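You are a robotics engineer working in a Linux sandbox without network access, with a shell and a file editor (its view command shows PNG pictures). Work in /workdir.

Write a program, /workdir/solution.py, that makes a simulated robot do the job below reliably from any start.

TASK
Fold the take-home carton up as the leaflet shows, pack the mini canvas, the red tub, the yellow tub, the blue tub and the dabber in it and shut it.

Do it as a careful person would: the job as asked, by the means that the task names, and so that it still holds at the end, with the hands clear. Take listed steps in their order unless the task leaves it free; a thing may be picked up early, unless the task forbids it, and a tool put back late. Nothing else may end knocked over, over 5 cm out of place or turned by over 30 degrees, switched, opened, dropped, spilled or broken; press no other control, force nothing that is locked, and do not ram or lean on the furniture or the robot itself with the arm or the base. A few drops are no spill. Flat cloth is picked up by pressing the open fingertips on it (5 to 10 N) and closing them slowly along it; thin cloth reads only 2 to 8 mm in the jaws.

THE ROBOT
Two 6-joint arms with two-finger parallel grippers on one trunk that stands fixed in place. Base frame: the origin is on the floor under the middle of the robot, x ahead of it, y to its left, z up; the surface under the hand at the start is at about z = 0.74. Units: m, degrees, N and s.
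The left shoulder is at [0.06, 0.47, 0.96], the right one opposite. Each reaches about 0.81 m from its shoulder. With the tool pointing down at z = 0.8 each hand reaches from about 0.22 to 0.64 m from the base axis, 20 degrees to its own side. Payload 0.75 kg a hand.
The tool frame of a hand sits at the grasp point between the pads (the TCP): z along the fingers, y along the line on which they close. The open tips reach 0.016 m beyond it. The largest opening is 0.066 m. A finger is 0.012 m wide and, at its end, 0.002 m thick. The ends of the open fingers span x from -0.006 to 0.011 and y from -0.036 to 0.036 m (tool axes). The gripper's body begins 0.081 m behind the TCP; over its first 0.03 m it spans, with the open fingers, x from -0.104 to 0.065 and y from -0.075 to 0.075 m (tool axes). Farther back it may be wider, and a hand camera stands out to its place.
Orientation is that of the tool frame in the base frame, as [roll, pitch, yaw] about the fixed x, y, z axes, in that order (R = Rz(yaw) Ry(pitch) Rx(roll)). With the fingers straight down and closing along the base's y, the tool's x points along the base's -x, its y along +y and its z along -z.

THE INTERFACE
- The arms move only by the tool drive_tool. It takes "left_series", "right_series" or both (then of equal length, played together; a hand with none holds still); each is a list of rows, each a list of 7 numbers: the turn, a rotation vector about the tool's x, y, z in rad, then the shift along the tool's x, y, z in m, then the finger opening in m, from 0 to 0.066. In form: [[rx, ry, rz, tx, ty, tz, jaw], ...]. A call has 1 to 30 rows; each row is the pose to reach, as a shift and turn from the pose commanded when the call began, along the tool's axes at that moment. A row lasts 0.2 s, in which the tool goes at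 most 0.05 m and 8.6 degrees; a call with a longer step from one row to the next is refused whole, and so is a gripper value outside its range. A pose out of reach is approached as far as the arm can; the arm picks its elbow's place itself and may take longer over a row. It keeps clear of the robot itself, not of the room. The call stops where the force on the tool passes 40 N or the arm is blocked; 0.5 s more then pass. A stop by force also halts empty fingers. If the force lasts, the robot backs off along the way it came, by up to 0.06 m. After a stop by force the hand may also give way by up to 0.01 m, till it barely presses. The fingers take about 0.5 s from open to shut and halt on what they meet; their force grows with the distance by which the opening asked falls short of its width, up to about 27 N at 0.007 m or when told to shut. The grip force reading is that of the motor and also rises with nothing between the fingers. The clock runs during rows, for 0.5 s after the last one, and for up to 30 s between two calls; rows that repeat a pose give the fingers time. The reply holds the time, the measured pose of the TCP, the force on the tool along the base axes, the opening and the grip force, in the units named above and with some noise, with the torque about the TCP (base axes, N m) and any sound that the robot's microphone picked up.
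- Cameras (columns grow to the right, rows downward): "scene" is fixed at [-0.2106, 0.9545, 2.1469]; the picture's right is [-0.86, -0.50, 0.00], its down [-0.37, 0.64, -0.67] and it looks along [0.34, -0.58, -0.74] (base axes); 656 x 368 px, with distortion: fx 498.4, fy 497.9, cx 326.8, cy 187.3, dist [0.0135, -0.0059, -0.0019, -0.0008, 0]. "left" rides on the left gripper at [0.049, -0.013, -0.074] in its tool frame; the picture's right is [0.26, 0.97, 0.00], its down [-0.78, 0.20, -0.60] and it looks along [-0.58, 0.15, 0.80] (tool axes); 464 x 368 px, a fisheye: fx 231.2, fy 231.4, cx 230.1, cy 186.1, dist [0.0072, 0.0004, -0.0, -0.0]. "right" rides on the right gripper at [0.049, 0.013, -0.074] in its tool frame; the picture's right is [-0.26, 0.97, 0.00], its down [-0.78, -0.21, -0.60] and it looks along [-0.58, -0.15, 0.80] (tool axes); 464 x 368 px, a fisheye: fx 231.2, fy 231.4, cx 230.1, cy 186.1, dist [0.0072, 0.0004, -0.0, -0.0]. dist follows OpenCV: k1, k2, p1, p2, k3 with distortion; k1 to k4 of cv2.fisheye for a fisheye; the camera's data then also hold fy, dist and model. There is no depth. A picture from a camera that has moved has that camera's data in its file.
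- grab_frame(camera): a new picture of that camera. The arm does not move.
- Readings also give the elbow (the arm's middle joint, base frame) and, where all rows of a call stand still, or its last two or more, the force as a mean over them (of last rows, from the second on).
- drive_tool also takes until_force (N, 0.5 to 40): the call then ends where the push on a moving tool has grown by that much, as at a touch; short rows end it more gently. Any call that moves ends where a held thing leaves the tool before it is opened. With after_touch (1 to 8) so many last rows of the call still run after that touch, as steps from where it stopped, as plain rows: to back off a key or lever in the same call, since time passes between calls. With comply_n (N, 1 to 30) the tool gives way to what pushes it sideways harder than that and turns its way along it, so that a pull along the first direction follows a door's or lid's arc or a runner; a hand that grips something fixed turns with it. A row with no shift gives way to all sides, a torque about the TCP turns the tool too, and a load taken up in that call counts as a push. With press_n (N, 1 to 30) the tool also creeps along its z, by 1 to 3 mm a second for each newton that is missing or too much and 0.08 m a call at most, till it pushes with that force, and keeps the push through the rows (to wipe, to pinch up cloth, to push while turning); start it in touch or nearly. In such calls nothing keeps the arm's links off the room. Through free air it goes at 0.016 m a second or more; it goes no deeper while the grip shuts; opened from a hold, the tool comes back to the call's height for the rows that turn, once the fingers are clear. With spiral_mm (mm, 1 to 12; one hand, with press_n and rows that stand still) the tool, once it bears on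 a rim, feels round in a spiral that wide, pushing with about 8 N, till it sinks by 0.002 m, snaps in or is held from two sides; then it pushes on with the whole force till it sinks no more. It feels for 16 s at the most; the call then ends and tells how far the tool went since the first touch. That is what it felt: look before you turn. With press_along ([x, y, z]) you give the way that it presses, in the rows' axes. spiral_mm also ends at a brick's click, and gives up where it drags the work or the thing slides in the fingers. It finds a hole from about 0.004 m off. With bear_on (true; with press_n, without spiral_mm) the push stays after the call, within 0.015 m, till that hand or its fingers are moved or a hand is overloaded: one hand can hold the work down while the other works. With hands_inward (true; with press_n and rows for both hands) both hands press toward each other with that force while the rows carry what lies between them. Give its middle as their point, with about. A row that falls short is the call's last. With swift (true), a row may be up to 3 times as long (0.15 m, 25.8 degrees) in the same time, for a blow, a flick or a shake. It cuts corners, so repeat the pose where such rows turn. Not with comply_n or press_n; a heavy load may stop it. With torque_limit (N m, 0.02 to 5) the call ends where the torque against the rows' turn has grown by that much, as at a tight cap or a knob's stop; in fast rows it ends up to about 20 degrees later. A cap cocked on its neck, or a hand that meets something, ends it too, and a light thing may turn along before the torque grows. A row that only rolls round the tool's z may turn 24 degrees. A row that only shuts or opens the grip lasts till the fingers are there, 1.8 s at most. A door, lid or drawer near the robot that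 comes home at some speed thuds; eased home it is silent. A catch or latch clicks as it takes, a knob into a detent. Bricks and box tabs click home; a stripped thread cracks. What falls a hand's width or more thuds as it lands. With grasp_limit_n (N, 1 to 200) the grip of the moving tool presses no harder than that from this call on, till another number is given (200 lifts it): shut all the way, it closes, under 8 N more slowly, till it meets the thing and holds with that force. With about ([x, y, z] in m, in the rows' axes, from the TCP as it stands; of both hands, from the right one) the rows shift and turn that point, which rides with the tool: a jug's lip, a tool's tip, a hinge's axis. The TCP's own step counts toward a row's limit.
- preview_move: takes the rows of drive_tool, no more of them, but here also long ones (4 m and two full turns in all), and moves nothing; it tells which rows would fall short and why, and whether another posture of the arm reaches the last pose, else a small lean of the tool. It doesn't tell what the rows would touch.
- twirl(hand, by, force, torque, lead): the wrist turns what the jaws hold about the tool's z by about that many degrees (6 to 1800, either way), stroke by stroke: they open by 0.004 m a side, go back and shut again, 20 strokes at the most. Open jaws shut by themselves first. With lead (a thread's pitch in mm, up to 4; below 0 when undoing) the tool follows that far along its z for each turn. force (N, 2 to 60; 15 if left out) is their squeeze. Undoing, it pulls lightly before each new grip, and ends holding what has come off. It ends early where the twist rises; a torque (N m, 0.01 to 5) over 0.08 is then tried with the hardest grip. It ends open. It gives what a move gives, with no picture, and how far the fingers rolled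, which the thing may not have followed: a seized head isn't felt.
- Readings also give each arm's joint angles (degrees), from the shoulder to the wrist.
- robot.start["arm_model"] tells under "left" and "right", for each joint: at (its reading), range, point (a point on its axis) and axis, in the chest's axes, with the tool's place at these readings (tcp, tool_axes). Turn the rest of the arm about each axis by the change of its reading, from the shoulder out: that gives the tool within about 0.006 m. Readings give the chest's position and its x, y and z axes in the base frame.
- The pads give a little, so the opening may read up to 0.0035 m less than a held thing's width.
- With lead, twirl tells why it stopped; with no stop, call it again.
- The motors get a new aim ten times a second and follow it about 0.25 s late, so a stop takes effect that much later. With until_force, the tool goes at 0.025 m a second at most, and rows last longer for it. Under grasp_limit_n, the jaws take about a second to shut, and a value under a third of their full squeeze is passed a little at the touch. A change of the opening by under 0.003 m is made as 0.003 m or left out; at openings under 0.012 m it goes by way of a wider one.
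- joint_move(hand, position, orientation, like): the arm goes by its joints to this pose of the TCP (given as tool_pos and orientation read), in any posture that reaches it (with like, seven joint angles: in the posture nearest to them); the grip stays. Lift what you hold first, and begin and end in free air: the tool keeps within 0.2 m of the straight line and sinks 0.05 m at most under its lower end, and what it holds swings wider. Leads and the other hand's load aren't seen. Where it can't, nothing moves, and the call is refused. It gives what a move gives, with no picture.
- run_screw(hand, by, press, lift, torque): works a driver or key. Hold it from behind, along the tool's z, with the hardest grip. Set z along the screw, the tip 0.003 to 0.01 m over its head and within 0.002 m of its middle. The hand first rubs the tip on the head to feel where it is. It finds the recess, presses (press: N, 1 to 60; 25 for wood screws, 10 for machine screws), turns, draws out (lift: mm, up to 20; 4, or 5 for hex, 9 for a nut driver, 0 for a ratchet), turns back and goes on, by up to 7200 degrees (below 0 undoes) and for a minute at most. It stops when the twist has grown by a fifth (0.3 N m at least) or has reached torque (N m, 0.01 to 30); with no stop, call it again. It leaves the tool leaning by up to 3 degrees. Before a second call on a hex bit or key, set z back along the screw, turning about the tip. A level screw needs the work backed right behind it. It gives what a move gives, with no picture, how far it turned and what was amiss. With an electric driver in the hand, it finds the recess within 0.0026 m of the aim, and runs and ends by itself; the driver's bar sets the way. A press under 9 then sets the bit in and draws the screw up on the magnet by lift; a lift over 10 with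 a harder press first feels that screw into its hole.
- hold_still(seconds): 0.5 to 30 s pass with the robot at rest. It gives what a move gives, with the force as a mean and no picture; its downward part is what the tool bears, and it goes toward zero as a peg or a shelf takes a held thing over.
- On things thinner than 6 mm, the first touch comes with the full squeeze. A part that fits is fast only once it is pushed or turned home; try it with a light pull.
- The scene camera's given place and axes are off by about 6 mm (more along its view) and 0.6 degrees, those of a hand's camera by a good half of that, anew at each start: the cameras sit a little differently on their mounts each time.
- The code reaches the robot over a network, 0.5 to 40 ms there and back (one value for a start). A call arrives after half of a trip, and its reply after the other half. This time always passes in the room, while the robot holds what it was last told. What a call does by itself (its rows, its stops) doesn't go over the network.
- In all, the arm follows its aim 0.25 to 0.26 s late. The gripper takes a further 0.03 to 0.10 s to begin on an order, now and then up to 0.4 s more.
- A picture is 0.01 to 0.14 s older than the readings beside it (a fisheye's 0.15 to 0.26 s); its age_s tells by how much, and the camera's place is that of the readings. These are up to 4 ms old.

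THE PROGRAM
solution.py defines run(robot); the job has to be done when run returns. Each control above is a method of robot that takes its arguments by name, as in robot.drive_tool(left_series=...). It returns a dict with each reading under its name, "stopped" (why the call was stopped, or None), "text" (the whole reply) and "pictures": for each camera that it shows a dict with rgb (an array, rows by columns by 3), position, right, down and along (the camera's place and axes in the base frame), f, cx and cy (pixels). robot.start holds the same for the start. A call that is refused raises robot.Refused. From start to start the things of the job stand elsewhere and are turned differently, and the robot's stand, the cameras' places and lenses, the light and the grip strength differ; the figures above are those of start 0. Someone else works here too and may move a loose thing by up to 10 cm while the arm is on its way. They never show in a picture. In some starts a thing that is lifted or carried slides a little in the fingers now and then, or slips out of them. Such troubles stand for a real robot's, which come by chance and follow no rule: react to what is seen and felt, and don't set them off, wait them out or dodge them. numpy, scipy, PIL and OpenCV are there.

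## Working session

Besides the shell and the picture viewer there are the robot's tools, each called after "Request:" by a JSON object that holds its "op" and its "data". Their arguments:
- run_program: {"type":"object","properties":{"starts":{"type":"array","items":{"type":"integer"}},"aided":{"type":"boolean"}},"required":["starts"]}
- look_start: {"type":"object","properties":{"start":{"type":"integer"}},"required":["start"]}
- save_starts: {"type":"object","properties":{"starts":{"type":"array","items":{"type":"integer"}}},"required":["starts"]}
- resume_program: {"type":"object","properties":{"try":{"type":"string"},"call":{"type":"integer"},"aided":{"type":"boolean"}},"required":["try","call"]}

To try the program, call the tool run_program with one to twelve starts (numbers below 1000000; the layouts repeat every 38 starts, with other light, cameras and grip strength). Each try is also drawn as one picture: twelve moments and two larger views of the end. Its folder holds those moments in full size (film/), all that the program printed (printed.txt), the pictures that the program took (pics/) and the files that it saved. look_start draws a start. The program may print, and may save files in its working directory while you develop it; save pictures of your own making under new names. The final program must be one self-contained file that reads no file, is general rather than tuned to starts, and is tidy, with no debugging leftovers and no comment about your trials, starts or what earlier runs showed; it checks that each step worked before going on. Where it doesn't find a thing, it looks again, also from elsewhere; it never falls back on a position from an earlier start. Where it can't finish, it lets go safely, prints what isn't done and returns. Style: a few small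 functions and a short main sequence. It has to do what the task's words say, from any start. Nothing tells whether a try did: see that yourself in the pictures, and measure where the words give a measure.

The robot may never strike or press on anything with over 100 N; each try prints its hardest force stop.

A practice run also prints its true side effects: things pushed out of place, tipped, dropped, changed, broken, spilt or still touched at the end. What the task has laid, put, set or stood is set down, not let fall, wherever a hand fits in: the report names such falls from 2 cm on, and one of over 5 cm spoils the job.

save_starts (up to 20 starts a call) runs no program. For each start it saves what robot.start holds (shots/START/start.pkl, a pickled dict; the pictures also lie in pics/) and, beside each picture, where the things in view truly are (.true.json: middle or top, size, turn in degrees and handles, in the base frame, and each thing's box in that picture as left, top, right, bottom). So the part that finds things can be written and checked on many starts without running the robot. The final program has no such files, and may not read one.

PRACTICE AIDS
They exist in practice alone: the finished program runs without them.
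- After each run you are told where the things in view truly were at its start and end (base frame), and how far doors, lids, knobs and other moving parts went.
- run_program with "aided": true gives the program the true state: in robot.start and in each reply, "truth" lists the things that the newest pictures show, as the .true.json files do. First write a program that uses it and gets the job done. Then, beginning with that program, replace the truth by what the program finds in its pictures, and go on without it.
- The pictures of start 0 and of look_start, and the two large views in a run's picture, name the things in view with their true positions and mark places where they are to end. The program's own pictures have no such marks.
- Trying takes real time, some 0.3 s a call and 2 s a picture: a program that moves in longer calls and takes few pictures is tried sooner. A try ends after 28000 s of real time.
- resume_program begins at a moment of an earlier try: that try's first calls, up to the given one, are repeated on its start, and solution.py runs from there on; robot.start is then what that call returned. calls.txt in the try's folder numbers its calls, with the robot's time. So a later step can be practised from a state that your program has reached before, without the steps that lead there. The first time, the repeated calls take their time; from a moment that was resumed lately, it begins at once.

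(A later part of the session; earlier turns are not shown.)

Request:
{"op": "run_program", "data": {"starts": [1,2,4,5,6,7,8,10,11,12,13,15], "aided": true}}

```text
start 1: the program ran to its end; ended at 5 s after 8 calls; force stops 0; side effects: none; picture: runs/040_start1/film.png
truly, at the start (base frame, m): take-home carton middle [0.439, -0.062, 0.741], turned 16.0 degrees; mini canvas middle [0.466, -0.38, 0.754], turned 76.0 degrees; take-home carton inside top [0.439, -0.06, 0.743], turned 16.0 degrees; red tub middle [0.318, 0.373, 0.756], turned -61.0 degrees; yellow tub middle [0.381, 0.409, 0.756], turned -21.0 degrees; blue tub middle [0.443, 0.444, 0.756], turned 19.0 degrees; dabber middle [0.576, -0.412, 0.754], turned 166.0 degrees; take-home carton left front ear middle [0.361, -0.211, 0.741], turned to -0.0 degrees (shut 90.0, open 0.0); take-home carton front wall middle [0.472, -0.178, 0.741], turned to -0.0 degrees (shut 90.0, open 0.0); take-home carton left side middle [0.328, -0.093, 0.741], turned to 0.0 degrees (shut 90.0, open 0.0); take-home carton wall top middle [0.479, -0.204, 0.741], turned to -0.0 degrees (shut 90.0, open 0.0); take-home carton inner wall middle [0.486, -0.23, 0.741], turned to 0.0 degrees (shut 90.0, open 0.0); take-home carton left lid wing middle [0.273, 0.141, 0.741], turned to 0.0 degrees (shut 90.0, open 0.0); take-home carton lid middle [0.376, 0.166, 0.741], turned to 0.0 degrees (shut 90.0, open 0.0); take-home carton left back ear middle [0.296, 0.023, 0.741], turned to 0.0 degrees (shut 90.0, open 0.0); take-home carton back wall middle [0.407, 0.055, 0.741], turned to -0.0 degrees (shut 90.0, open 0.0)
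truly, at the end (base frame, m): take-home carton middle [0.439, -0.062, 0.741], turned 16.0 degrees; mini canvas middle [0.466, -0.38, 0.754], turned 76.0 degrees; take-home carton inside top [0.439, -0.06, 0.743], turned 16.0 degrees; red tub middle [0.318, 0.373, 0.756], turned -61.0 degrees; yellow tub middle [0.381, 0.409, 0.756], turned -21.0 degrees; blue tub middle [0.443, 0.444, 0.756], turned 19.0 degrees; dabber middle [0.576, -0.412, 0.754], turned 166.0 degrees; take-home carton lid flap middle [0.346, 0.273, 0.741], turned to 0.0 degrees (shut 90.0, open 0.0); tub board middle [0.384, 0.42, 0.749], turned -61.0 degrees; take-home carton left front ear middle [0.361, -0.211, 0.741], turned to -0.0 degrees (shut 90.0, open 0.0); take-home carton lid middle [0.376, 0.166, 0.741], turned to 0.0 degrees (shut 90.0, open 0.0); take-home carton inner wall middle [0.486, -0.23, 0.741], turned to 0.0 degrees (shut 90.0, open 0.0); take-home carton wall top middle [0.479, -0.204, 0.741], turned to -0.0 degrees (shut 90.0, open 0.0); canvas board middle [0.524, -0.394, 0.749], turned 76.0 degrees; take-home carton right lid wing middle [0.477, 0.197, 0.741], turned to 0.0 degrees (shut 90.0, open 0.0); take-home carton front wall middle [0.472, -0.178, 0.741], turned to -0.0 degrees (shut 90.0, open 0.0)
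truly, parts that move: take-home carton left front ear turns from 90 (shut) to 0 (open) degrees: -0 at the start, -0 to -0 on the way, -0 at the end; take-home carton front wall turns from 90 (shut) to 0 (open) degrees: -0 at the start, -0 to -0 on the way, -0 at the end; take-home carton left side turns from 90 (shut) to 0 (open) degrees: 0 at the start, 0 to 0 on the way, 0 at the end; take-home carton wall top turns from 90 (shut) to 0 (open) degrees: -0 at the start, -0 to -0 on the way, -0 at the end; take-home carton inner wall turns from 90 (shut) to 0 (open) degrees: 0 at the start, 0 to 0 on the way, 0 at the end; take-home carton left lid wing turns from 90 (shut) to 0 (open) degrees: 0 at the start, 0 to 0 on the way, 0 at the end; take-home carton lid turns from 90 (shut) to 0 (open) degrees: 0 at the start, 0 to 0 on the way, 0 at the end; take-home carton left back ear turns from 90 (shut) to 0 (open) degrees: 0 at the start, 0 to 0 on the way, 0 at the end

start 2: the program ran to its end; ended at 5 s after 8 calls; force stops 0; side effects: none; picture: runs/040_start2/film.png
truly, at the start (base frame, m): take-home carton middle [0.442, -0.051, 0.741], turned -16.0 degrees; mini canvas middle [0.51, -0.366, 0.754], turned 70.0 degrees; take-home carton inside top [0.443, -0.049, 0.743], turned -16.0 degrees; red tub middle [0.523, 0.503, 0.756], turned 144.0 degrees; yellow tub middle [0.481, 0.445, 0.756], turned -176.0 degrees; blue tub middle [0.438, 0.387, 0.756], turned -136.0 degrees; dabber middle [0.617, -0.409, 0.754], turned 160.0 degrees; take-home carton left front ear middle [0.298, -0.137, 0.741], turned to -0.0 degrees (shut 90.0, open 0.0); take-home carton left side middle [0.331, -0.019, 0.741], turned to 0.0 degrees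 (shut 90.0, open 0.0); take-home carton front wall middle [0.409, -0.167, 0.741], turned to -0.0 degrees (shut 90.0, open 0.0); take-home carton wall top middle [0.402, -0.193, 0.741], turned to -0.0 degrees (shut 90.0, open 0.0); take-home carton inner wall middle [0.394, -0.219, 0.741], turned to 0.0 degrees (shut 90.0, open 0.0); take-home carton left back ear middle [0.364, 0.096, 0.741], turned to 0.0 degrees (shut 90.0, open 0.0); take-home carton left lid wing middle [0.406, 0.208, 0.741], turned to 0.0 degrees (shut 90.0, open 0.0); take-home carton back wall middle [0.475, 0.065, 0.741], turned to -0.0 degrees (shut 90.0, open 0.0); take-home carton right front ear middle [0.52, -0.2, 0.741], turned to -0.0 degrees (shut 90.0, open 0.0)
truly, at the end (base frame, m): take-home carton middle [0.442, -0.051, 0.741], turned -16.0 degrees; mini canvas middle [0.51, -0.366, 0.754], turned 70.0 degrees; take-home carton inside top [0.443, -0.049, 0.743], turned -16.0 degrees; red tub middle [0.523, 0.503, 0.756], turned 144.0 degrees; yellow tub middle [0.481, 0.445, 0.756], turned -176.0 degrees; blue tub middle [0.438, 0.387, 0.756], turned -136.0 degrees; dabber middle [0.617, -0.409, 0.754], turned 160.0 degrees; take-home carton inner wall middle [0.394, -0.219, 0.741], turned to 0.0 degrees (shut 90.0, open 0.0); take-home carton left lid wing middle [0.406, 0.208, 0.741], turned to 0.0 degrees (shut 90.0, open 0.0); take-home carton wall top middle [0.402, -0.193, 0.741], turned to -0.0 degrees (shut 90.0, open 0.0); tub board middle [0.482, 0.434, 0.749], turned 144.0 degrees; take-home carton front wall middle [0.409, -0.167, 0.741], turned to -0.0 degrees (shut 90.0, open 0.0); take-home carton left front ear middle [0.298, -0.137, 0.741], turned to -0.0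 degrees (shut 90.0, open 0.0); take-home carton lid flap middle [0.537, 0.283, 0.741], turned to 0.0 degrees (shut 90.0, open 0.0); take-home carton right front ear middle [0.52, -0.2, 0.741], turned to -0.0 degrees (shut 90.0, open 0.0); take-home carton lid middle [0.507, 0.177, 0.741], turned to 0.0 degrees (shut 90.0, open 0.0)
truly, parts that move: take-home carton left front ear turns from 90 (shut) to 0 (open) degrees: -0 at the start, -0 to -0 on the way, -0 at the end; take-home carton left side turns from 90 (shut) to 0 (open) degrees: 0 at the start, 0 to 0 on the way, 0 at the end; take-home carton front wall turns from 90 (shut) to 0 (open) degrees: -0 at the start, -0 to -0 on the way, -0 at the end; take-home carton wall top turns from 90 (shut) to 0 (open) degrees: -0 at the start, -0 to -0 on the way, -0 at the end; take-home carton inner wall turns from 90 (shut) to 0 (open) degrees: 0 at the start, 0 to 0 on the way, 0 at the end; take-home carton left back ear turns from 90 (shut) to 0 (open) degrees: 0 at the start, 0 to 0 on the way, 0 at the end; take-home carton left lid wing turns from 90 (shut) to 0 (open) degrees: 0 at the start, 0 to 0 on the way, 0 at the end; take-home carton back wall turns from 90 (shut) to 0 (open) degrees: -0 at the start, -0 to -0 on the way, -0 at the end

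start 4: the program ran to its end; ended at 5 s after 8 calls; force stops 0; side effects: none; picture: runs/040_start4/film.png
truly, at the start (base frame, m): take-home carton middle [0.394, -0.141, 0.741], turned -16.0 degrees; mini canvas middle [0.539, -0.444, 0.754], turned -99.0 degrees; take-home carton inside top [0.394, -0.139, 0.743], turned -16.0 degrees; red tub middle [0.461, 0.34, 0.756], turned 54.0 degrees; yellow tub middle [0.403, 0.383, 0.756], turned 94.0 degrees; blue tub middle [0.345, 0.425, 0.756], turned 134.0 degrees; dabber middle [0.426, -0.421, 0.754], turned -9.0 degrees; take-home carton left lid wing middle [0.358, 0.119, 0.741], turned to 0.0 degrees (shut 90.0, open 0.0); take-home carton left side middle [0.283, -0.109, 0.741], turned to 0.0 degrees (shut 90.0, open 0.0); take-home carton left back ear middle [0.316, 0.007, 0.741], turned to 0.0 degrees (shut 90.0, open 0.0); take-home carton lid middle [0.459, 0.087, 0.741], turned to 0.0 degrees (shut 90.0, open 0.0); take-home carton left front ear middle [0.249, -0.227, 0.741], turned to -0.0 degrees (shut 90.0, open 0.0); take-home carton front wall middle [0.361, -0.257, 0.741], turned to -0.0 degrees (shut 90.0, open 0.0); take-home carton back wall middle [0.427, -0.024, 0.741], turned to -0.0 degrees (shut 90.0, open 0.0); take-home carton lid flap middle [0.489, 0.193, 0.741], turned to 0.0 degrees (shut 90.0, open 0.0); take-home carton wall top middle [0.353, -0.283, 0.741], turned to -0.0 degrees (shut 90.0, open 0.0)
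truly, at the end (base frame, m): take-home carton middle [0.394, -0.141, 0.741], turned -16.0 degrees; mini canvas middle [0.539, -0.444, 0.754], turned -99.0 degrees; take-home carton inside top [0.394, -0.139, 0.743], turned -16.0 degrees; red tub middle [0.461, 0.34, 0.756], turned 54.0 degrees; yellow tub middle [0.403, 0.383, 0.756], turned 94.0 degrees; blue tub middle [0.345, 0.425, 0.756], turned 134.0 degrees; dabber middle [0.426, -0.421, 0.754], turned -9.0 degrees; take-home carton inner wall middle [0.346, -0.309, 0.741], turned to 0.0 degrees (shut 90.0, open 0.0); take-home carton wall top middle [0.353, -0.283, 0.741], turned to -0.0 degrees (shut 90.0, open 0.0); tub board middle [0.392, 0.381, 0.749], turned 54.0 degrees; take-home carton front wall middle [0.361, -0.257, 0.741], turned to -0.0 degrees (shut 90.0, open 0.0); take-home carton left front ear middle [0.249, -0.227, 0.741], turned to -0.0 degrees (shut 90.0, open 0.0); take-home carton right front ear middle [0.471, -0.29, 0.741], turned to -0.0 degrees (shut 90.0, open 0.0); canvas board middle [0.48, -0.435, 0.749], turned -99.0 degrees; take-home carton lid flap middle [0.489, 0.193, 0.741], turned to 0.0 degrees (shut 90.0, open 0.0); take-home carton left lid wing middle [0.358, 0.119, 0.741], turned to 0.0 degrees (shut 90.0, open 0.0)
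truly, parts that move: take-home carton left lid wing turns from 90 (shut) to 0 (open) degrees: 0 at the start, 0 to 0 on the way, 0 at the end; take-home carton left side turns from 90 (shut) to 0 (open) degrees: 0 at the start, 0 to 0 on the way, 0 at the end; take-home carton left back ear turns from 90 (shut) to 0 (open) degrees: 0 at the start, 0 to 0 on the way, 0 at the end; take-home carton lid turns from 90 (shut) to 0 (open) degrees: 0 at the start, 0 to 0 on the way, 0 at the end; take-home carton left front ear turns from 90 (shut) to 0 (open) degrees: -0 at the start, -0 to -0 on the way, -0 at the end; take-home carton front wall turns from 90 (shut) to 0 (open) degrees: -0 at the start, -0 to -0 on the way, -0 at the end; take-home carton back wall turns from 90 (shut) to 0 (open) degrees: -0 at the start, -0 to -0 on the way, -0 at the end; take-home carton lid flap turns from 90 (shut) to 0 (open) degrees: 0 at the start, 0 to 0 on the way, 0 at the end

start 5: the program ran to its end; ended at 5 s after 8 calls; force stops 0; side effects: none; picture: runs/040_start5/film.png
truly, at the start (base frame, m): take-home carton middle [0.474, -0.113, 0.741], turned 0.0 degrees; mini canvas middle [0.42, -0.383, 0.754], turned 2.0 degrees; take-home carton inside top [0.474, -0.111, 0.743], turned 0.0 degrees; red tub middle [0.386, 0.467, 0.756], turned 177.0 degrees; yellow tub middle [0.381, 0.395, 0.756], turned -143.0 degrees; blue tub middle [0.377, 0.324, 0.756], turned -103.0 degrees; dabber middle [0.42, -0.498, 0.754], turned 92.0 degrees; take-home carton left lid wing middle [0.37, 0.127, 0.741], turned to 0.0 degrees (shut 90.0, open 0.0); take-home carton left back ear middle [0.359, 0.008, 0.741], turned to 0.0 degrees (shut 90.0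, open 0.0); take-home carton left front ear middle [0.357, -0.235, 0.741], turned to -0.0 degrees (shut 90.0, open 0.0); take-home carton lid middle [0.475, 0.123, 0.741], turned to 0.0 degrees (shut 90.0, open 0.0); take-home carton left side middle [0.358, -0.112, 0.741], turned to 0.0 degrees (shut 90.0, open 0.0); take-home carton front wall middle [0.473, -0.234, 0.741], turned to -0.0 degrees (shut 90.0, open 0.0); take-home carton wall top middle [0.472, -0.261, 0.741], turned to -0.0 degrees (shut 90.0, open 0.0); take-home carton back wall middle [0.475, 0.008, 0.741], turned to -0.0 degrees (shut 90.0, open 0.0); take-home carton lid flap middle [0.476, 0.234, 0.741], turned to 0.0 degrees (shut 90.0, open 0.0)
truly, at the end (base frame, m): take-home carton middle [0.474, -0.113, 0.741], turned 0.0 degrees; mini canvas middle [0.42, -0.383, 0.754], turned 2.0 degrees; take-home carton inside top [0.474, -0.111, 0.743], turned 0.0 degrees; red tub middle [0.386, 0.467, 0.756], turned 177.0 degrees; yellow tub middle [0.381, 0.395, 0.756], turned -143.0 degrees; blue tub middle [0.377, 0.324, 0.756], turned -103.0 degrees; dabber middle [0.42, -0.498, 0.754], turned 92.0 degrees; tub board middle [0.389, 0.387, 0.749], turned 177.0 degrees; take-home carton left front ear middle [0.357, -0.235, 0.741], turned to -0.0 degrees (shut 90.0, open 0.0); canvas board middle [0.422, -0.443, 0.749], turned 2.0 degrees; take-home carton inner wall middle [0.472, -0.288, 0.741], turned to 0.0 degrees (shut 90.0, open 0.0); take-home carton wall top middle [0.472, -0.261, 0.741], turned to -0.0 degrees (shut 90.0, open 0.0); take-home carton lid flap middle [0.476, 0.234, 0.741], turned to 0.0 degrees (shut 90.0, open 0.0); take-home carton front wall middle [0.473, -0.234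, 0.741], turned to -0.0 degrees (shut 90.0, open 0.0); take-home carton left lid wing middle [0.37, 0.127, 0.741], turned to 0.0 degrees (shut 90.0, open 0.0); take-home carton left side middle [0.358, -0.112, 0.741], turned to 0.0 degrees (shut 90.0, open 0.0)
truly, parts that move: take-home carton left lid wing turns from 90 (shut) to 0 (open) degrees: 0 at the start, 0 to 0 on the way, 0 at the end; take-home carton left back ear turns from 90 (shut) to 0 (open) degrees: 0 at the start, 0 to 0 on the way, 0 at the end; take-home carton left front ear turns from 90 (shut) to 0 (open) degrees: -0 at the start, -0 to -0 on the way, -0 at the end; take-home carton lid turns from 90 (shut) to 0 (open) degrees: 0 at the start, 0 to 0 on the way, 0 at the end; take-home carton left side turns from 90 (shut) to 0 (open) degrees: 0 at the start, 0 to 0 on the way, 0 at the end; take-home carton front wall turns from 90 (shut) to 0 (open) degrees: -0 at the start, -0 to -0 on the way, -0 at the end; take-home carton wall top turns from 90 (shut) to 0 (open) degrees: -0 at the start, -0 to -0 on the way, -0 at the end; take-home carton back wall turns from 90 (shut) to 0 (open) degrees: -0 at the start, -0 to -0 on the way, -0 at the end

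start 6: the program ran to its end; ended at 5 s after 8 calls; force stops 0; side effects: none; picture: runs/040_start6/film.png
truly, at the start (base frame, m): take-home carton middle [0.449, -0.066, 0.741], turned -17.0 degrees; mini canvas middle [0.516, -0.457, 0.754], turned 175.0 degrees; take-home carton inside top [0.449, -0.064, 0.743], turned -17.0 degrees; red tub middle [0.5, 0.515, 0.756], turned 167.0 degrees; yellow tub middle [0.483, 0.445, 0.756], turned -153.0 degrees; blue tub middle [0.467, 0.375, 0.756], turned -113.0 degrees; dabber middle [0.531, -0.343, 0.754], turned -95.0 degrees; take-home carton left lid wing middle [0.419, 0.194, 0.741], turned to 0.0 degrees (shut 90.0, open 0.0); take-home carton left front ear middle [0.302, -0.149, 0.741], turned to -0.0 degrees (shut 90.0, open 0.0); take-home carton left side middle [0.338, -0.032, 0.741], turned to 0.0 degrees (shut 90.0, open 0.0); take-home carton front wall middle [0.413, -0.181, 0.741], turned to -0.0 degrees (shut 90.0, open 0.0); take-home carton left back ear middle [0.374, 0.083, 0.741], turned to 0.0 degrees (shut 90.0, open 0.0); take-home carton wall top middle [0.405, -0.208, 0.741], turned to -0.0 degrees (shut 90.0, open 0.0); take-home carton inner wall middle [0.397, -0.233, 0.741], turned to 0.0 degrees (shut 90.0, open 0.0); take-home carton lid middle [0.519, 0.16, 0.741], turned to 0.0 degrees (shut 90.0, open 0.0); take-home carton lid flap middle [0.552, 0.266, 0.741], turned to 0.0 degrees (shut 90.0, open 0.0)
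truly, at the end (base frame, m): take-home carton middle [0.449, -0.066, 0.741], turned -17.0 degrees; mini canvas middle [0.516, -0.457, 0.754], turned 175.0 degrees; take-home carton inside top [0.449, -0.064, 0.743], turned -17.0 degrees; red tub middle [0.5, 0.515, 0.756], turned 167.0 degrees; yellow tub middle [0.483, 0.445, 0.756], turned -153.0 degrees; blue tub middle [0.467, 0.375, 0.756], turned -113.0 degrees; dabber middle [0.531, -0.343, 0.754], turned -95.0 degrees; take-home carton inner wall middle [0.397, -0.233, 0.741], turned to 0.0 degrees (shut 90.0, open 0.0); take-home carton wall top middle [0.405, -0.208, 0.741], turned to -0.0 degrees (shut 90.0, open 0.0); take-home carton front wall middle [0.413, -0.181, 0.741], turned to -0.0 degrees (shut 90.0, open 0.0); take-home carton left lid wing middle [0.419, 0.194, 0.741], turned to 0.0 degrees (shut 90.0, open 0.0); take-home carton left front ear middle [0.302, -0.149, 0.741], turned to -0.0 degrees (shut 90.0, open 0.0); tub board middle [0.489, 0.436, 0.749], turned 167.0 degrees; canvas board middle [0.522, -0.398, 0.749], turned 175.0 degrees; take-home carton right front ear middle [0.523, -0.217, 0.741], turned to -0.0 degrees (shut 90.0, open 0.0); take-home carton lid flap middle [0.552, 0.266, 0.741], turned to 0.0 degrees (shut 90.0, open 0.0)
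truly, parts that move: take-home carton left lid wing turns from 90 (shut) to 0 (open) degrees: 0 at the start, 0 to 0 on the way, 0 at the end; take-home carton left front ear turns from 90 (shut) to 0 (open) degrees: -0 at the start, -0 to -0 on the way, -0 at the end; take-home carton left side turns from 90 (shut) to 0 (open) degrees: 0 at the start, 0 to 0 on the way, 0 at the end; take-home carton front wall turns from 90 (shut) to 0 (open) degrees: -0 at the start, -0 to -0 on the way, -0 at the end; take-home carton left back ear turns from 90 (shut) to 0 (open) degrees: 0 at the start, 0 to 0 on the way, 0 at the end; take-home carton wall top turns from 90 (shut) to 0 (open) degrees: -0 at the start, -0 to -0 on the way, -0 at the end; take-home carton inner wall turns from 90 (shut) to 0 (open) degrees: 0 at the start, 0 to 0 on the way, 0 at the end; take-home carton lid turns from 90 (shut) to 0 (open) degrees: 0 at the start, 0 to 0 on the way, 0 at the end

start 7: the program ran to its end; ended at 100 s after 105 calls; force stops 0; side effects: none; picture: runs/040_start7/film.png
truly, at the start (base frame, m): take-home carton middle [0.465, -0.055, 0.741], turned 29.0 degrees; mini canvas middle [0.42, -0.318, 0.754], turned 60.0 degrees; take-home carton inside top [0.464, -0.053, 0.743], turned 29.0 degrees; red tub middle [0.566, 0.543, 0.756], turned 127.0 degrees; yellow tub middle [0.508, 0.499, 0.756], turned 167.0 degrees; blue tub middle [0.451, 0.455, 0.756], turned -153.0 degrees; dabber middle [0.518, -0.379, 0.754], turned 150.0 degrees; take-home carton left side middle [0.364, -0.111, 0.741], turned to 0.0 degrees (shut 90.0, open 0.0); take-home carton left back ear middle [0.305, -0.007, 0.741], turned to 0.0 degrees (shut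 90.0, open 0.0); take-home carton back wall middle [0.406, 0.05, 0.741], turned to -0.0 degrees (shut 90.0, open 0.0); take-home carton lid middle [0.349, 0.151, 0.741], turned to -0.0 degrees (shut 90.0, open 0.0); take-home carton left front ear middle [0.424, -0.218, 0.741], turned to -0.0 degrees (shut 90.0, open 0.0); take-home carton left lid wing middle [0.255, 0.102, 0.741], turned to 0.0 degrees (shut 90.0, open 0.0); take-home carton lid flap middle [0.295, 0.248, 0.741], turned to 0.0 degrees (shut 90.0, open 0.0); take-home carton front wall middle [0.524, -0.16, 0.741], turned to -0.0 degrees (shut 90.0, open 0.0); take-home carton right lid wing middle [0.44, 0.206, 0.741], turned to 0.0 degrees (shut 90.0, open 0.0)
truly, at the end (base frame, m): take-home carton middle [0.469, -0.046, 0.742], turned 31.0 degrees; mini canvas middle [0.42, -0.318, 0.754], turned 60.0 degrees; take-home carton inside top [0.468, -0.045, 0.743], turned 31.0 degrees; red tub middle [0.566, 0.543, 0.756], turned 127.0 degrees; yellow tub middle [0.508, 0.499, 0.756], turned 167.0 degrees; blue tub middle [0.451, 0.455, 0.756], turned -153.0 degrees; dabber middle [0.518, -0.379, 0.754], turned 150.0 degrees; take-home carton right lid wing middle [0.435, 0.213, 0.743], turned to 3.5 degrees (shut 90.0, open 0.0); take-home carton lid middle [0.346, 0.156, 0.741], turned to 0.0 degrees (shut 90.0, open 0.0); take-home carton left lid wing middle [0.254, 0.103, 0.742], turned to 0.2 degrees (shut 90.0, open 0.0); take-home carton back wall middle [0.406, 0.057, 0.742], turned to -0.0 degrees (shut 90.0, open 0.0); take-home carton left back ear middle [0.308, -0.003, 0.742], turned to 0.0 degrees (shut 90.0, open 0.0); take-home carton lid flap middle [0.288, 0.25, 0.742],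 turned to 0.0 degrees (shut 90.0, open 0.0); take-home carton right back ear middle [0.505, 0.116, 0.742], turned to 0.0 degrees (shut 90.0, open 0.0); take-home carton left side middle [0.37, -0.106, 0.742], turned to 0.0 degrees (shut 90.0, open 0.0); take-home carton right side middle [0.568, 0.014, 0.742], turned to -0.0 degrees (shut 90.0, open 0.0)
truly, parts that move: take-home carton left side turns from 90 (shut) to 0 (open) degrees: 0 at the start, 0 to 0 on the way, 0 at the end; take-home carton left back ear turns from 90 (shut) to 0 (open) degrees: 0 at the start, 0 to 0 on the way, 0 at the end; take-home carton back wall turns from 90 (shut) to 0 (open) degrees: -0 at the start, -0.1 to -0 on the way, -0 at the end; take-home carton lid turns from 90 (shut) to 0 (open) degrees: -0 at the start, -0 to 0.1 on the way, 0 at the end; take-home carton left front ear turns from 90 (shut) to 0 (open) degrees: -0 at the start, -0 to -0 on the way, -0 at the end; take-home carton left lid wing turns from 90 (shut) to 0 (open) degrees: 0 at the start, 0 to 0.2 on the way, 0.2 at the end; take-home carton lid flap turns from 90 (shut) to 0 (open) degrees: 0 at the start, 0 to 0 on the way, 0 at the end; take-home carton front wall turns from 90 (shut) to 0 (open) degrees: -0 at the start, -0 to -0 on the way, -0 at the end

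start 8: the program ran to its end; ended at 134 s after 132 calls; force stops 1, the hardest at 40 N; side effects: none; picture: runs/040_start8/film.png
truly, at the start (base frame, m): take-home carton middle [0.376, -0.053, 0.741], turned -5.0 degrees; mini canvas middle [0.491, -0.358, 0.754], turned 94.0 degrees; take-home carton inside top [0.376, -0.051, 0.743], turned -5.0 degrees; red tub middle [0.341, 0.435, 0.756], turned -110.0 degrees; yellow tub middle [0.408, 0.411, 0.756], turned -70.0 degrees; blue tub middle [0.476, 0.386, 0.756], turned -30.0 degrees; dabber middle [0.606, -0.355, 0.754], turned -176.0 degrees; take-home carton front wall middle [0.366, -0.173, 0.741], turned to -0.0 degrees (shut 90.0, open 0.0); take-home carton wall top middle [0.364, -0.201, 0.741], turned to -0.0 degrees (shut 90.0, open 0.0); take-home carton left front ear middle [0.251, -0.165, 0.741], turned to -0.0 degrees (shut 90.0, open 0.0); take-home carton inner wall middle [0.362, -0.227, 0.741], turned to 0.0 degrees (shut 90.0, open 0.0); take-home carton left side middle [0.261, -0.043, 0.741], turned to -0.0 degrees (shut 90.0, open 0.0); take-home carton right front ear middle [0.481, -0.185, 0.741], turned to -0.0 degrees (shut 90.0, open 0.0); take-home carton right side middle [0.492, -0.063, 0.741], turned to 0.0 degrees (shut 90.0, open 0.0); take-home carton left lid wing middle [0.291, 0.194, 0.741], turned to 0.0 degrees (shut 90.0, open 0.0); take-home carton lid middle [0.396, 0.182, 0.741], turned to 0.0 degrees (shut 90.0, open 0.0)
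truly, at the end (base frame, m): take-home carton middle [0.37, -0.066, 0.742], turned 2.0 degrees; mini canvas middle [0.491, -0.358, 0.754], turned 94.0 degrees; take-home carton inside top [0.37, -0.064, 0.743], turned 2.0 degrees; red tub middle [0.341, 0.435, 0.756], turned -110.0 degrees; yellow tub middle [0.408, 0.411, 0.756], turned -70.0 degrees; blue tub middle [0.476, 0.386, 0.756], turned -30.0 degrees; dabber middle [0.606, -0.355, 0.754], turned -176.0 degrees; take-home carton lid flap middle [0.356, 0.281, 0.742], turned to 0.0 degrees (shut 90.0, open 0.0); tub board middle [0.419, 0.415, 0.749], turned -110.0 degrees; take-home carton inner wall middle [0.377, -0.241, 0.742], turned to 0.0 degrees (shut 90.0, open 0.0); take-home carton wall top middle [0.376, -0.214, 0.742], turned to -0.0 degrees (shut 90.0, open 0.0); canvas board middle [0.551, -0.354, 0.749], turned 94.0 degrees; take-home carton right front ear middle [0.489, -0.184, 0.749], turned to 0.0 degrees (shut 90.0, open 0.0); take-home carton front wall middle [0.375, -0.187, 0.742], turned to 0.0 degrees (shut 90.0, open 0.0); take-home carton right lid wing middle [0.466, 0.178, 0.742], turned to 0.0 degrees (shut 90.0, open 0.0); take-home carton lid middle [0.36, 0.17, 0.742], turned to -0.0 degrees (shut 90.0, open 0.0)
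truly, parts that move: take-home carton front wall turns from 90 (shut) to 0 (open) degrees: -0 at the start, -0 to 0.1 on the way, 0 at the end; take-home carton wall top turns from 90 (shut) to 0 (open) degrees: -0 at the start, -0 to -0 on the way, -0 at the end; take-home carton left front ear turns from 90 (shut) to 0 (open) degrees: -0 at the start, -0 to 0.1 on the way, 0 at the end; take-home carton inner wall turns from 90 (shut) to 0 (open) degrees: 0 at the start, 0 to 0 on the way, 0 at the end; take-home carton left side turns from 90 (shut) to 0 (open) degrees: -0 at the start, -0 to 0.1 on the way, 0 at the end; take-home carton right front ear turns from 90 (shut) to 0 (open) degrees: -0 at the start, -0 to 0.1 on the way, 0 at the end; take-home carton right side turns from 90 (shut) to 0 (open) degrees: 0 at the start, 0 to 18.9 on the way, 18.9 at the end; take-home carton left lid wing turns from 90 (shut) to 0 (open) degrees: 0 at the start, 0 to 0 on the way, -0 at the end

start 10: the program ran to its end; ended at 5 s after 8 calls; force stops 0; side effects: none; picture: runs/040_start10/film.png
truly, at the start (base frame, m): take-home carton middle [0.393, -0.104, 0.741], turned 13.0 degrees; mini canvas middle [0.592, -0.386, 0.754], turned -63.0 degrees; take-home carton inside top [0.392, -0.102, 0.743], turned 13.0 degrees; red tub middle [0.482, 0.366, 0.756], turned -94.0 degrees; yellow tub middle [0.553, 0.362, 0.756], turned -54.0 degrees; blue tub middle [0.625, 0.357, 0.756], turned -14.0 degrees; dabber middle [0.488, -0.434, 0.754], turned 27.0 degrees; take-home carton lid flap middle [0.312, 0.234, 0.741], turned to 0.0 degrees (shut 90.0, open 0.0); take-home carton lid middle [0.338, 0.126, 0.741], turned to -0.0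 degrees (shut 90.0, open 0.0); take-home carton right lid wing middle [0.44, 0.154, 0.741], turned to 0.0 degrees (shut 90.0, open 0.0); take-home carton left side middle [0.28, -0.131, 0.741], turned to 0.0 degrees (shut 90.0, open 0.0); take-home carton left lid wing middle [0.234, 0.104, 0.741], turned to 0.0 degrees (shut 90.0, open 0.0); take-home carton left front ear middle [0.309, -0.25, 0.741], turned to -0.0 degrees (shut 90.0, open 0.0); take-home carton back wall middle [0.364, 0.014, 0.741], turned to -0.0 degrees (shut 90.0, open 0.0); take-home carton right back ear middle [0.477, 0.04, 0.741], turned to 0.0 degrees (shut 90.0, open 0.0); take-home carton front wall middle [0.421, -0.221, 0.741], turned to -0.0 degrees (shut 90.0, open 0.0)
truly, at the end (base frame, m): take-home carton middle [0.393, -0.104, 0.741], turned 13.0 degrees; mini canvas middle [0.592, -0.386, 0.754], turned -63.0 degrees; take-home carton inside top [0.392, -0.102, 0.743], turned 13.0 degrees; red tub middle [0.482, 0.366, 0.756], turned -94.0 degrees; yellow tub middle [0.553, 0.362, 0.756], turned -54.0 degrees; blue tub middle [0.625, 0.357, 0.756], turned -14.0 degrees; dabber middle [0.488, -0.434, 0.754], turned 27.0 degrees; take-home carton left front ear middle [0.309, -0.25, 0.741], turned to -0.0 degrees (shut 90.0, open 0.0); take-home carton lid flap middle [0.312, 0.234, 0.741], turned to 0.0 degrees (shut 90.0, open 0.0); take-home carton inner wall middle [0.433, -0.274, 0.741], turned to 0.0 degrees (shut 90.0, open 0.0); take-home carton wall top middle [0.427, -0.248, 0.741], turned to -0.0 degrees (shut 90.0, open 0.0); take-home carton front wall middle [0.421, -0.221, 0.741], turned to -0.0 degrees (shut 90.0, open 0.0); take-home carton lid middle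 [0.338, 0.126, 0.741], turned to -0.0 degrees (shut 90.0, open 0.0); take-home carton right lid wing middle [0.44, 0.154, 0.741], turned to 0.0 degrees (shut 90.0, open 0.0); take-home carton left side middle [0.28, -0.131, 0.741], turned to 0.0 degrees (shut 90.0, open 0.0); canvas board middle [0.539, -0.414, 0.749], turned -63.0 degrees
truly, parts that move: take-home carton lid flap turns from 90 (shut) to 0 (open) degrees: 0 at the start, 0 to 0 on the way, 0 at the end; take-home carton lid turns from 90 (shut) to 0 (open) degrees: -0 at the start, -0 to -0 on the way, -0 at the end; take-home carton right lid wing turns from 90 (shut) to 0 (open) degrees: 0 at the start, 0 to 0 on the way, 0 at the end; take-home carton left side turns from 90 (shut) to 0 (open) degrees: 0 at the start, 0 to 0 on the way, 0 at the end; take-home carton left lid wing turns from 90 (shut) to 0 (open) degrees: 0 at the start, 0 to 0 on the way, 0 at the end; take-home carton left front ear turns from 90 (shut) to 0 (open) degrees: -0 at the start, -0 to -0 on the way, -0 at the end; take-home carton back wall turns from 90 (shut) to 0 (open) degrees: -0 at the start, -0 to -0 on the way, -0 at the end; take-home carton right back ear turns from 90 (shut) to 0 (open) degrees: 0 at the start, 0 to 0 on the way, 0 at the end

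start 11: the program ran to its end; ended at 117 s after 122 calls; force stops 0; side effects: none; picture: runs/040_start11/film.png
truly, at the start (base frame, m): take-home carton middle [0.391, -0.121, 0.741], turned 0.0 degrees; mini canvas middle [0.353, -0.409, 0.754], turned 57.0 degrees; take-home carton inside top [0.391, -0.119, 0.743], turned 0.0 degrees; red tub middle [0.39, 0.338, 0.756], turned -98.0 degrees; yellow tub middle [0.461, 0.328, 0.756], turned -58.0 degrees; blue tub middle [0.533, 0.318, 0.756], turned -18.0 degrees; dabber middle [0.446, -0.477, 0.754], turned 147.0 degrees; take-home carton left lid wing middle [0.284, 0.118, 0.741], turned to 0.0 degrees (shut 90.0, open 0.0); take-home carton lid middle [0.39, 0.115, 0.741], turned to 0.0 degrees (shut 90.0, open 0.0); take-home carton lid flap middle [0.389, 0.226, 0.741], turned to 0.0 degrees (shut 90.0, open 0.0); take-home carton left back ear middle [0.275, -0.001, 0.741], turned to 0.0 degrees (shut 90.0, open 0.0); take-home carton back wall middle [0.39, 0.0, 0.741], turned to -0.0 degrees (shut 90.0, open 0.0); take-home carton right lid wing middle [0.495, 0.119, 0.741], turned to 0.0 degrees (shut 90.0, open 0.0); take-home carton left side middle [0.276, -0.122, 0.741], turned to 0.0 degrees (shut 90.0, open 0.0); take-home carton left front ear middle [0.277, -0.244, 0.741], turned to -0.0 degrees (shut 90.0, open 0.0); take-home carton front wall middle [0.392, -0.242, 0.741], turned to -0.0 degrees (shut 90.0, open 0.0)
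truly, at the end (base frame, m): take-home carton middle [0.422, -0.094, 0.742], turned 12.0 degrees; mini canvas middle [0.353, -0.409, 0.754], turned 57.0 degrees; take-home carton inside top [0.422, -0.092, 0.743], turned 12.0 degrees; red tub middle [0.39, 0.338, 0.756], turned -98.0 degrees; yellow tub middle [0.461, 0.328, 0.756], turned -58.0 degrees; blue tub middle [0.533, 0.318, 0.756], turned -18.0 degrees; dabber middle [0.446, -0.477, 0.754], turned 147.0 degrees; take-home carton right lid wing middle [0.476, 0.162, 0.742], turned to 0.0 degrees (shut 90.0, open 0.0); take-home carton lid middle [0.373, 0.137, 0.741], turned to 0.0 degrees (shut 90.0, open 0.0); take-home carton left lid wing middle [0.269, 0.119, 0.742], turned to 0.1 degrees (shut 90.0, open 0.0); take-home carton back wall middle [0.397, 0.024, 0.742], turned to -0.0 degrees (shut 90.0, open 0.0); take-home carton left back ear middle [0.284, 0.0, 0.742], turned to -0.0 degrees (shut 90.0, open 0.0); take-home carton right back ear middle [0.51, 0.047, 0.742], turned to -0.0 degrees (shut 90.0, open 0.0); take-home carton lid flap middle [0.351, 0.246, 0.742], turned to 0.0 degrees (shut 90.0, open 0.0); tub board middle [0.47, 0.335, 0.749], turned -98.0 degrees; take-home carton left side middle [0.309, -0.118, 0.742], turned to 0.0 degrees (shut 90.0, open 0.0)
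truly, parts that move: take-home carton left lid wing turns from 90 (shut) to 0 (open) degrees: 0 at the start, 0 to 0.1 on the way, 0.1 at the end; take-home carton lid turns from 90 (shut) to 0 (open) degrees: 0 at the start, 0 to 0.1 on the way, 0 at the end; take-home carton lid flap turns from 90 (shut) to 0 (open) degrees: 0 at the start, 0 to 0 on the way, 0 at the end; take-home carton left back ear turns from 90 (shut) to 0 (open) degrees: 0 at the start, 0 to 0 on the way, -0 at the end; take-home carton back wall turns from 90 (shut) to 0 (open) degrees: -0 at the start, -0.1 to -0 on the way, -0 at the end; take-home carton right lid wing turns from 90 (shut) to 0 (open) degrees: 0 at the start, 0 to 14.3 on the way, 0 at the end; take-home carton left side turns from 90 (shut) to 0 (open) degrees: 0 at the start, 0 to 0 on the way, 0 at the end; take-home carton left front ear turns from 90 (shut) to 0 (open) degrees: -0 at the start, -0 to -0 on the way, -0 at the end

start 12: the program ran to its end; ended at 5 s after 8 calls; force stops 0; side effects: none; picture: runs/040_start12/film.png
truly, at the start (base frame, m): take-home carton middle [0.402, -0.095, 0.741], turned 15.0 degrees; mini canvas middle [0.394, -0.395, 0.754], turned 9.0 degrees; take-home carton inside top [0.401, -0.093, 0.743], turned 15.0 degrees; red tub middle [0.346, 0.372, 0.756], turned -106.0 degrees; yellow tub middle [0.415, 0.352, 0.756], turned -66.0 degrees; blue tub middle [0.484, 0.333, 0.756], turned -26.0 degrees; dabber middle [0.407, -0.509, 0.754], turned 99.0 degrees; take-home carton lid middle [0.342, 0.134, 0.741], turned to -0.0 degrees (shut 90.0, open 0.0); take-home carton left lid wing middle [0.239, 0.11, 0.741], turned to 0.0 degrees (shut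 90.0, open 0.0); take-home carton back wall middle [0.371, 0.022, 0.741], turned to -0.0 degrees (shut 90.0, open 0.0); take-home carton lid flap middle [0.314, 0.241, 0.741], turned to 0.0 degrees (shut 90.0, open 0.0); take-home carton right lid wing middle [0.444, 0.163, 0.741], turned to 0.0 degrees (shut 90.0, open 0.0); take-home carton left back ear middle [0.26, -0.008, 0.741], turned to 0.0 degrees (shut 90.0, open 0.0); take-home carton right back ear middle [0.483, 0.05, 0.741], turned to 0.0 degrees (shut 90.0, open 0.0); take-home carton left side middle [0.29, -0.124, 0.741], turned to 0.0 degrees (shut 90.0, open 0.0); take-home carton left front ear middle [0.321, -0.243, 0.741], turned to -0.0 degrees (shut 90.0, open 0.0)
truly, at the end (base frame, m): take-home carton middle [0.402, -0.095, 0.741], turned 15.0 degrees; mini canvas middle [0.394, -0.395, 0.754], turned 9.0 degrees; take-home carton inside top [0.401, -0.093, 0.743], turned 15.0 degrees; red tub middle [0.346, 0.372, 0.756], turned -106.0 degrees; yellow tub middle [0.415, 0.352, 0.756], turned -66.0 degrees; blue tub middle [0.484, 0.333, 0.756], turned -26.0 degrees; dabber middle [0.407, -0.509, 0.754], turned 99.0 degrees; take-home carton left front ear middle [0.321, -0.243, 0.741], turned to -0.0 degrees (shut 90.0, open 0.0); take-home carton lid flap middle [0.314, 0.241, 0.741], turned to 0.0 degrees (shut 90.0, open 0.0); tub board middle [0.425, 0.358, 0.749], turned -106.0 degrees; take-home carton inner wall middle [0.446, -0.264, 0.741], turned to 0.0 degrees (shut 90.0, open 0.0); take-home carton wall top middle [0.439, -0.238, 0.741], turned to -0.0 degrees (shut 90.0, open 0.0); canvas board middle [0.403, -0.454, 0.749], turned 9.0 degrees; take-home carton front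 wall middle [0.432, -0.212, 0.741], turned to -0.0 degrees (shut 90.0, open 0.0); take-home carton lid middle [0.342, 0.134, 0.741], turned to -0.0 degrees (shut 90.0, open 0.0); take-home carton right lid wing middle [0.444, 0.163, 0.741], turned to 0.0 degrees (shut 90.0, open 0.0)
truly, parts that move: take-home carton lid turns from 90 (shut) to 0 (open) degrees: -0 at the start, -0 to -0 on the way, -0 at the end; take-home carton left lid wing turns from 90 (shut) to 0 (open) degrees: 0 at the start, 0 to 0 on the way, 0 at the end; take-home carton back wall turns from 90 (shut) to 0 (open) degrees: -0 at the start, -0 to -0 on the way, -0 at the end; take-home carton lid flap turns from 90 (shut) to 0 (open) degrees: 0 at the start, 0 to 0 on the way, 0 at the end; take-home carton right lid wing turns from 90 (shut) to 0 (open) degrees: 0 at the start, 0 to 0 on the way, 0 at the end; take-home carton left back ear turns from 90 (shut) to 0 (open) degrees: 0 at the start, 0 to 0 on the way, 0 at the end; take-home carton right back ear turns from 90 (shut) to 0 (open) degrees: 0 at the start, 0 to 0 on the way, 0 at the end; take-home carton left side turns from 90 (shut) to 0 (open) degrees: 0 at the start, 0 to 0 on the way, 0 at the end

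start 13: the program ran to its end; ended at 5 s after 8 calls; force stops 0; side effects: none; picture: runs/040_start13/film.png
truly, at the start (base frame, m): take-home carton middle [0.433, -0.133, 0.741], turned 15.0 degrees; mini canvas middle [0.462, -0.443, 0.754], turned -117.0 degrees; take-home carton inside top [0.433, -0.131, 0.743], turned 15.0 degrees; red tub middle [0.326, 0.466, 0.756], turned -173.0 degrees; yellow tub middle [0.335, 0.395, 0.756], turned -133.0 degrees; blue tub middle [0.344, 0.323, 0.756], turned -93.0 degrees; dabber middle [0.362, -0.386, 0.754], turned -27.0 degrees; take-home carton lid middle [0.372, 0.096, 0.741], turned to 0.0 degrees (shut 90.0, open 0.0); take-home carton left lid wing middle [0.269, 0.072, 0.741], turned to 0.0 degrees (shut 90.0, open 0.0); take-home carton left side middle [0.321, -0.162, 0.741], turned to 0.0 degrees (shut 90.0, open 0.0); take-home carton lid flap middle [0.344, 0.203, 0.741], turned to 0.0 degrees (shut 90.0, open 0.0); take-home carton left back ear middle [0.29, -0.046, 0.741], turned to 0.0 degrees (shut 90.0, open 0.0); take-home carton right lid wing middle [0.474, 0.126, 0.741], turned to 0.0 degrees (shut 90.0, open 0.0); take-home carton back wall middle [0.402, -0.016, 0.741], turned to -0.0 degrees (shut 90.0, open 0.0); take-home carton left front ear middle [0.353, -0.281, 0.741], turned to -0.0 degrees (shut 90.0, open 0.0); take-home carton front wall middle [0.464, -0.249, 0.741], turned to -0.0 degrees (shut 90.0, open 0.0)
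truly, at the end (base frame, m): take-home carton middle [0.433, -0.133, 0.741], turned 15.0 degrees; mini canvas middle [0.462, -0.443, 0.754], turned -117.0 degrees; take-home carton inside top [0.433, -0.131, 0.743], turned 15.0 degrees; red tub middle [0.326, 0.466, 0.756], turned -173.0 degrees; yellow tub middle [0.335, 0.395, 0.756], turned -133.0 degrees; blue tub middle [0.344, 0.323, 0.756], turned -93.0 degrees; dabber middle [0.362, -0.386, 0.754], turned -27.0 degrees; tub board middle [0.344, 0.388, 0.749], turned -173.0 degrees; take-home carton left front ear middle [0.353, -0.281, 0.741], turned to -0.0 degrees (shut 90.0, open 0.0); canvas board middle [0.409, -0.416, 0.749], turned -117.0 degrees; take-home carton lid flap middle [0.344, 0.203, 0.741], turned to 0.0 degrees (shut 90.0, open 0.0); take-home carton inner wall middle [0.478, -0.302, 0.741], turned to 0.0 degrees (shut 90.0, open 0.0); take-home carton wall top middle [0.471, -0.276, 0.741], turned to -0.0 degrees (shut 90.0, open 0.0); take-home carton front wall middle [0.464, -0.249, 0.741], turned to -0.0 degrees (shut 90.0, open 0.0); take-home carton left side middle [0.321, -0.162, 0.741], turned to 0.0 degrees (shut 90.0, open 0.0); take-home carton lid middle [0.372, 0.096, 0.741], turned to 0.0 degrees (shut 90.0, open 0.0)
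truly, parts that move: take-home carton lid turns from 90 (shut) to 0 (open) degrees: 0 at the start, 0 to 0 on the way, 0 at the end; take-home carton left lid wing turns from 90 (shut) to 0 (open) degrees: 0 at the start, 0 to 0 on the way, 0 at the end; take-home carton left side turns from 90 (shut) to 0 (open) degrees: 0 at the start, 0 to 0 on the way, 0 at the end; take-home carton lid flap turns from 90 (shut) to 0 (open) degrees: 0 at the start, 0 to 0 on the way, 0 at the end; take-home carton left back ear turns from 90 (shut) to 0 (open) degrees: 0 at the start, 0 to 0 on the way, 0 at the end; take-home carton right lid wing turns from 90 (shut) to 0 (open) degrees: 0 at the start, 0 to 0 on the way, 0 at the end; take-home carton back wall turns from 90 (shut) to 0 (open) degrees: -0 at the start, -0 to -0 on the way, -0 at the end; take-home carton left front ear turns from 90 (shut) to 0 (open) degrees: -0 at the start, -0 to -0 on the way, -0 at the end

start 15: the program ran to its end; ended at 116 s after 119 calls; force stops 0; side effects: none; picture: runs/040_start15/film.png
truly, at the start (base frame, m): take-home carton middle [0.418, -0.075, 0.741], turned 2.0 degrees; mini canvas middle [0.511, -0.337, 0.754], turned -70.0 degrees; take-home carton inside top [0.418, -0.073, 0.743], turned 2.0 degrees; red tub middle [0.462, 0.522, 0.756], turned 165.0 degrees; yellow tub middle [0.444, 0.453, 0.756], turned -155.0 degrees; blue tub middle [0.426, 0.383, 0.756], turned -115.0 degrees; dabber middle [0.401, -0.372, 0.754], turned 20.0 degrees; take-home carton left side middle [0.303, -0.08, 0.741], turned to 0.0 degrees (shut 90.0, open 0.0); take-home carton left front ear middle [0.308, -0.202, 0.741], turned to -0.0 degrees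 (shut 90.0, open 0.0); take-home carton left back ear middle [0.298, 0.04, 0.741], turned to 0.0 degrees (shut 90.0, open 0.0); take-home carton front wall middle [0.423, -0.196, 0.741], turned to -0.0 degrees (shut 90.0, open 0.0); take-home carton back wall middle [0.413, 0.046, 0.741], turned to -0.0 degrees (shut 90.0, open 0.0); take-home carton wall top middle [0.424, -0.223, 0.741], turned to -0.0 degrees (shut 90.0, open 0.0); take-home carton inner wall middle [0.425, -0.25, 0.741], turned to 0.0 degrees (shut 90.0, open 0.0); take-home carton right side middle [0.534, -0.07, 0.741], turned to 0.0 degrees (shut 90.0, open 0.0); take-home carton lid flap middle [0.404, 0.272, 0.741], turned to 0.0 degrees (shut 90.0, open 0.0)
truly, at the end (base frame, m): take-home carton middle [0.35, -0.105, 0.742], turned 5.0 degrees; mini canvas middle [0.511, -0.337, 0.754], turned -70.0 degrees; take-home carton inside top [0.35, -0.103, 0.743], turned 5.0 degrees; red tub middle [0.462, 0.522, 0.756], turned 165.0 degrees; yellow tub middle [0.444, 0.453, 0.756], turned -155.0 degrees; blue tub middle [0.426, 0.383, 0.756], turned -115.0 degrees; dabber middle [0.401, -0.372, 0.754], turned 20.0 degrees; take-home carton right side middle [0.465, -0.095, 0.744], turned to 5.6 degrees (shut 90.0, open 0.0); take-home carton left side middle [0.235, -0.115, 0.742], turned to 0.0 degrees (shut 90.0, open 0.0); take-home carton right front ear middle [0.475, -0.217, 0.744], turned to 0.0 degrees (shut 90.0, open 0.0); take-home carton front wall middle [0.36, -0.225, 0.742], turned to 0.0 degrees (shut 90.0, open 0.0); take-home carton back wall middle [0.339, 0.015, 0.742], turned to -0.0 degrees (shut 90.0, open 0.0); take-home carton left front ear middle [0.245, -0.237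, 0.742], turned to 0.0 degrees (shut 90.0, open 0.0); take-home carton right back ear middle [0.454, 0.025, 0.744], turned to 0.1 degrees (shut 90.0, open 0.0); take-home carton wall top middle [0.363, -0.252, 0.742], turned to -0.0 degrees (shut 90.0, open 0.0); take-home carton left back ear middle [0.224, 0.005, 0.741], turned to -0.6 degrees (shut 90.0, open 0.0)
truly, parts that move: take-home carton left side turns from 90 (shut) to 0 (open) degrees: 0 at the start, 0 to 0 on the way, 0 at the end; take-home carton left front ear turns from 90 (shut) to 0 (open) degrees: -0 at the start, -0 to -0 on the way, 0 at the end; take-home carton left back ear turns from 90 (shut) to 0 (open) degrees: 0 at the start, -0.8 to 0 on the way, -0.6 at the end; take-home carton front wall turns from 90 (shut) to 0 (open) degrees: -0 at the start, -0 to 0.1 on the way, 0 at the end; take-home carton back wall turns from 90 (shut) to 0 (open) degrees: -0 at the start, -0 to -0 on the way, -0 at the end; take-home carton wall top turns from 90 (shut) to 0 (open) degrees: -0 at the start, -0 to -0 on the way, -0 at the end; take-home carton inner wall turns from 90 (shut) to 0 (open) degrees: 0 at the start, 0 to 0 on the way, 0 at the end; take-home carton right side turns from 90 (shut) to 0 (open) degrees: 0 at the start, 0 to 20.3 on the way, 5.6 at the end
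```

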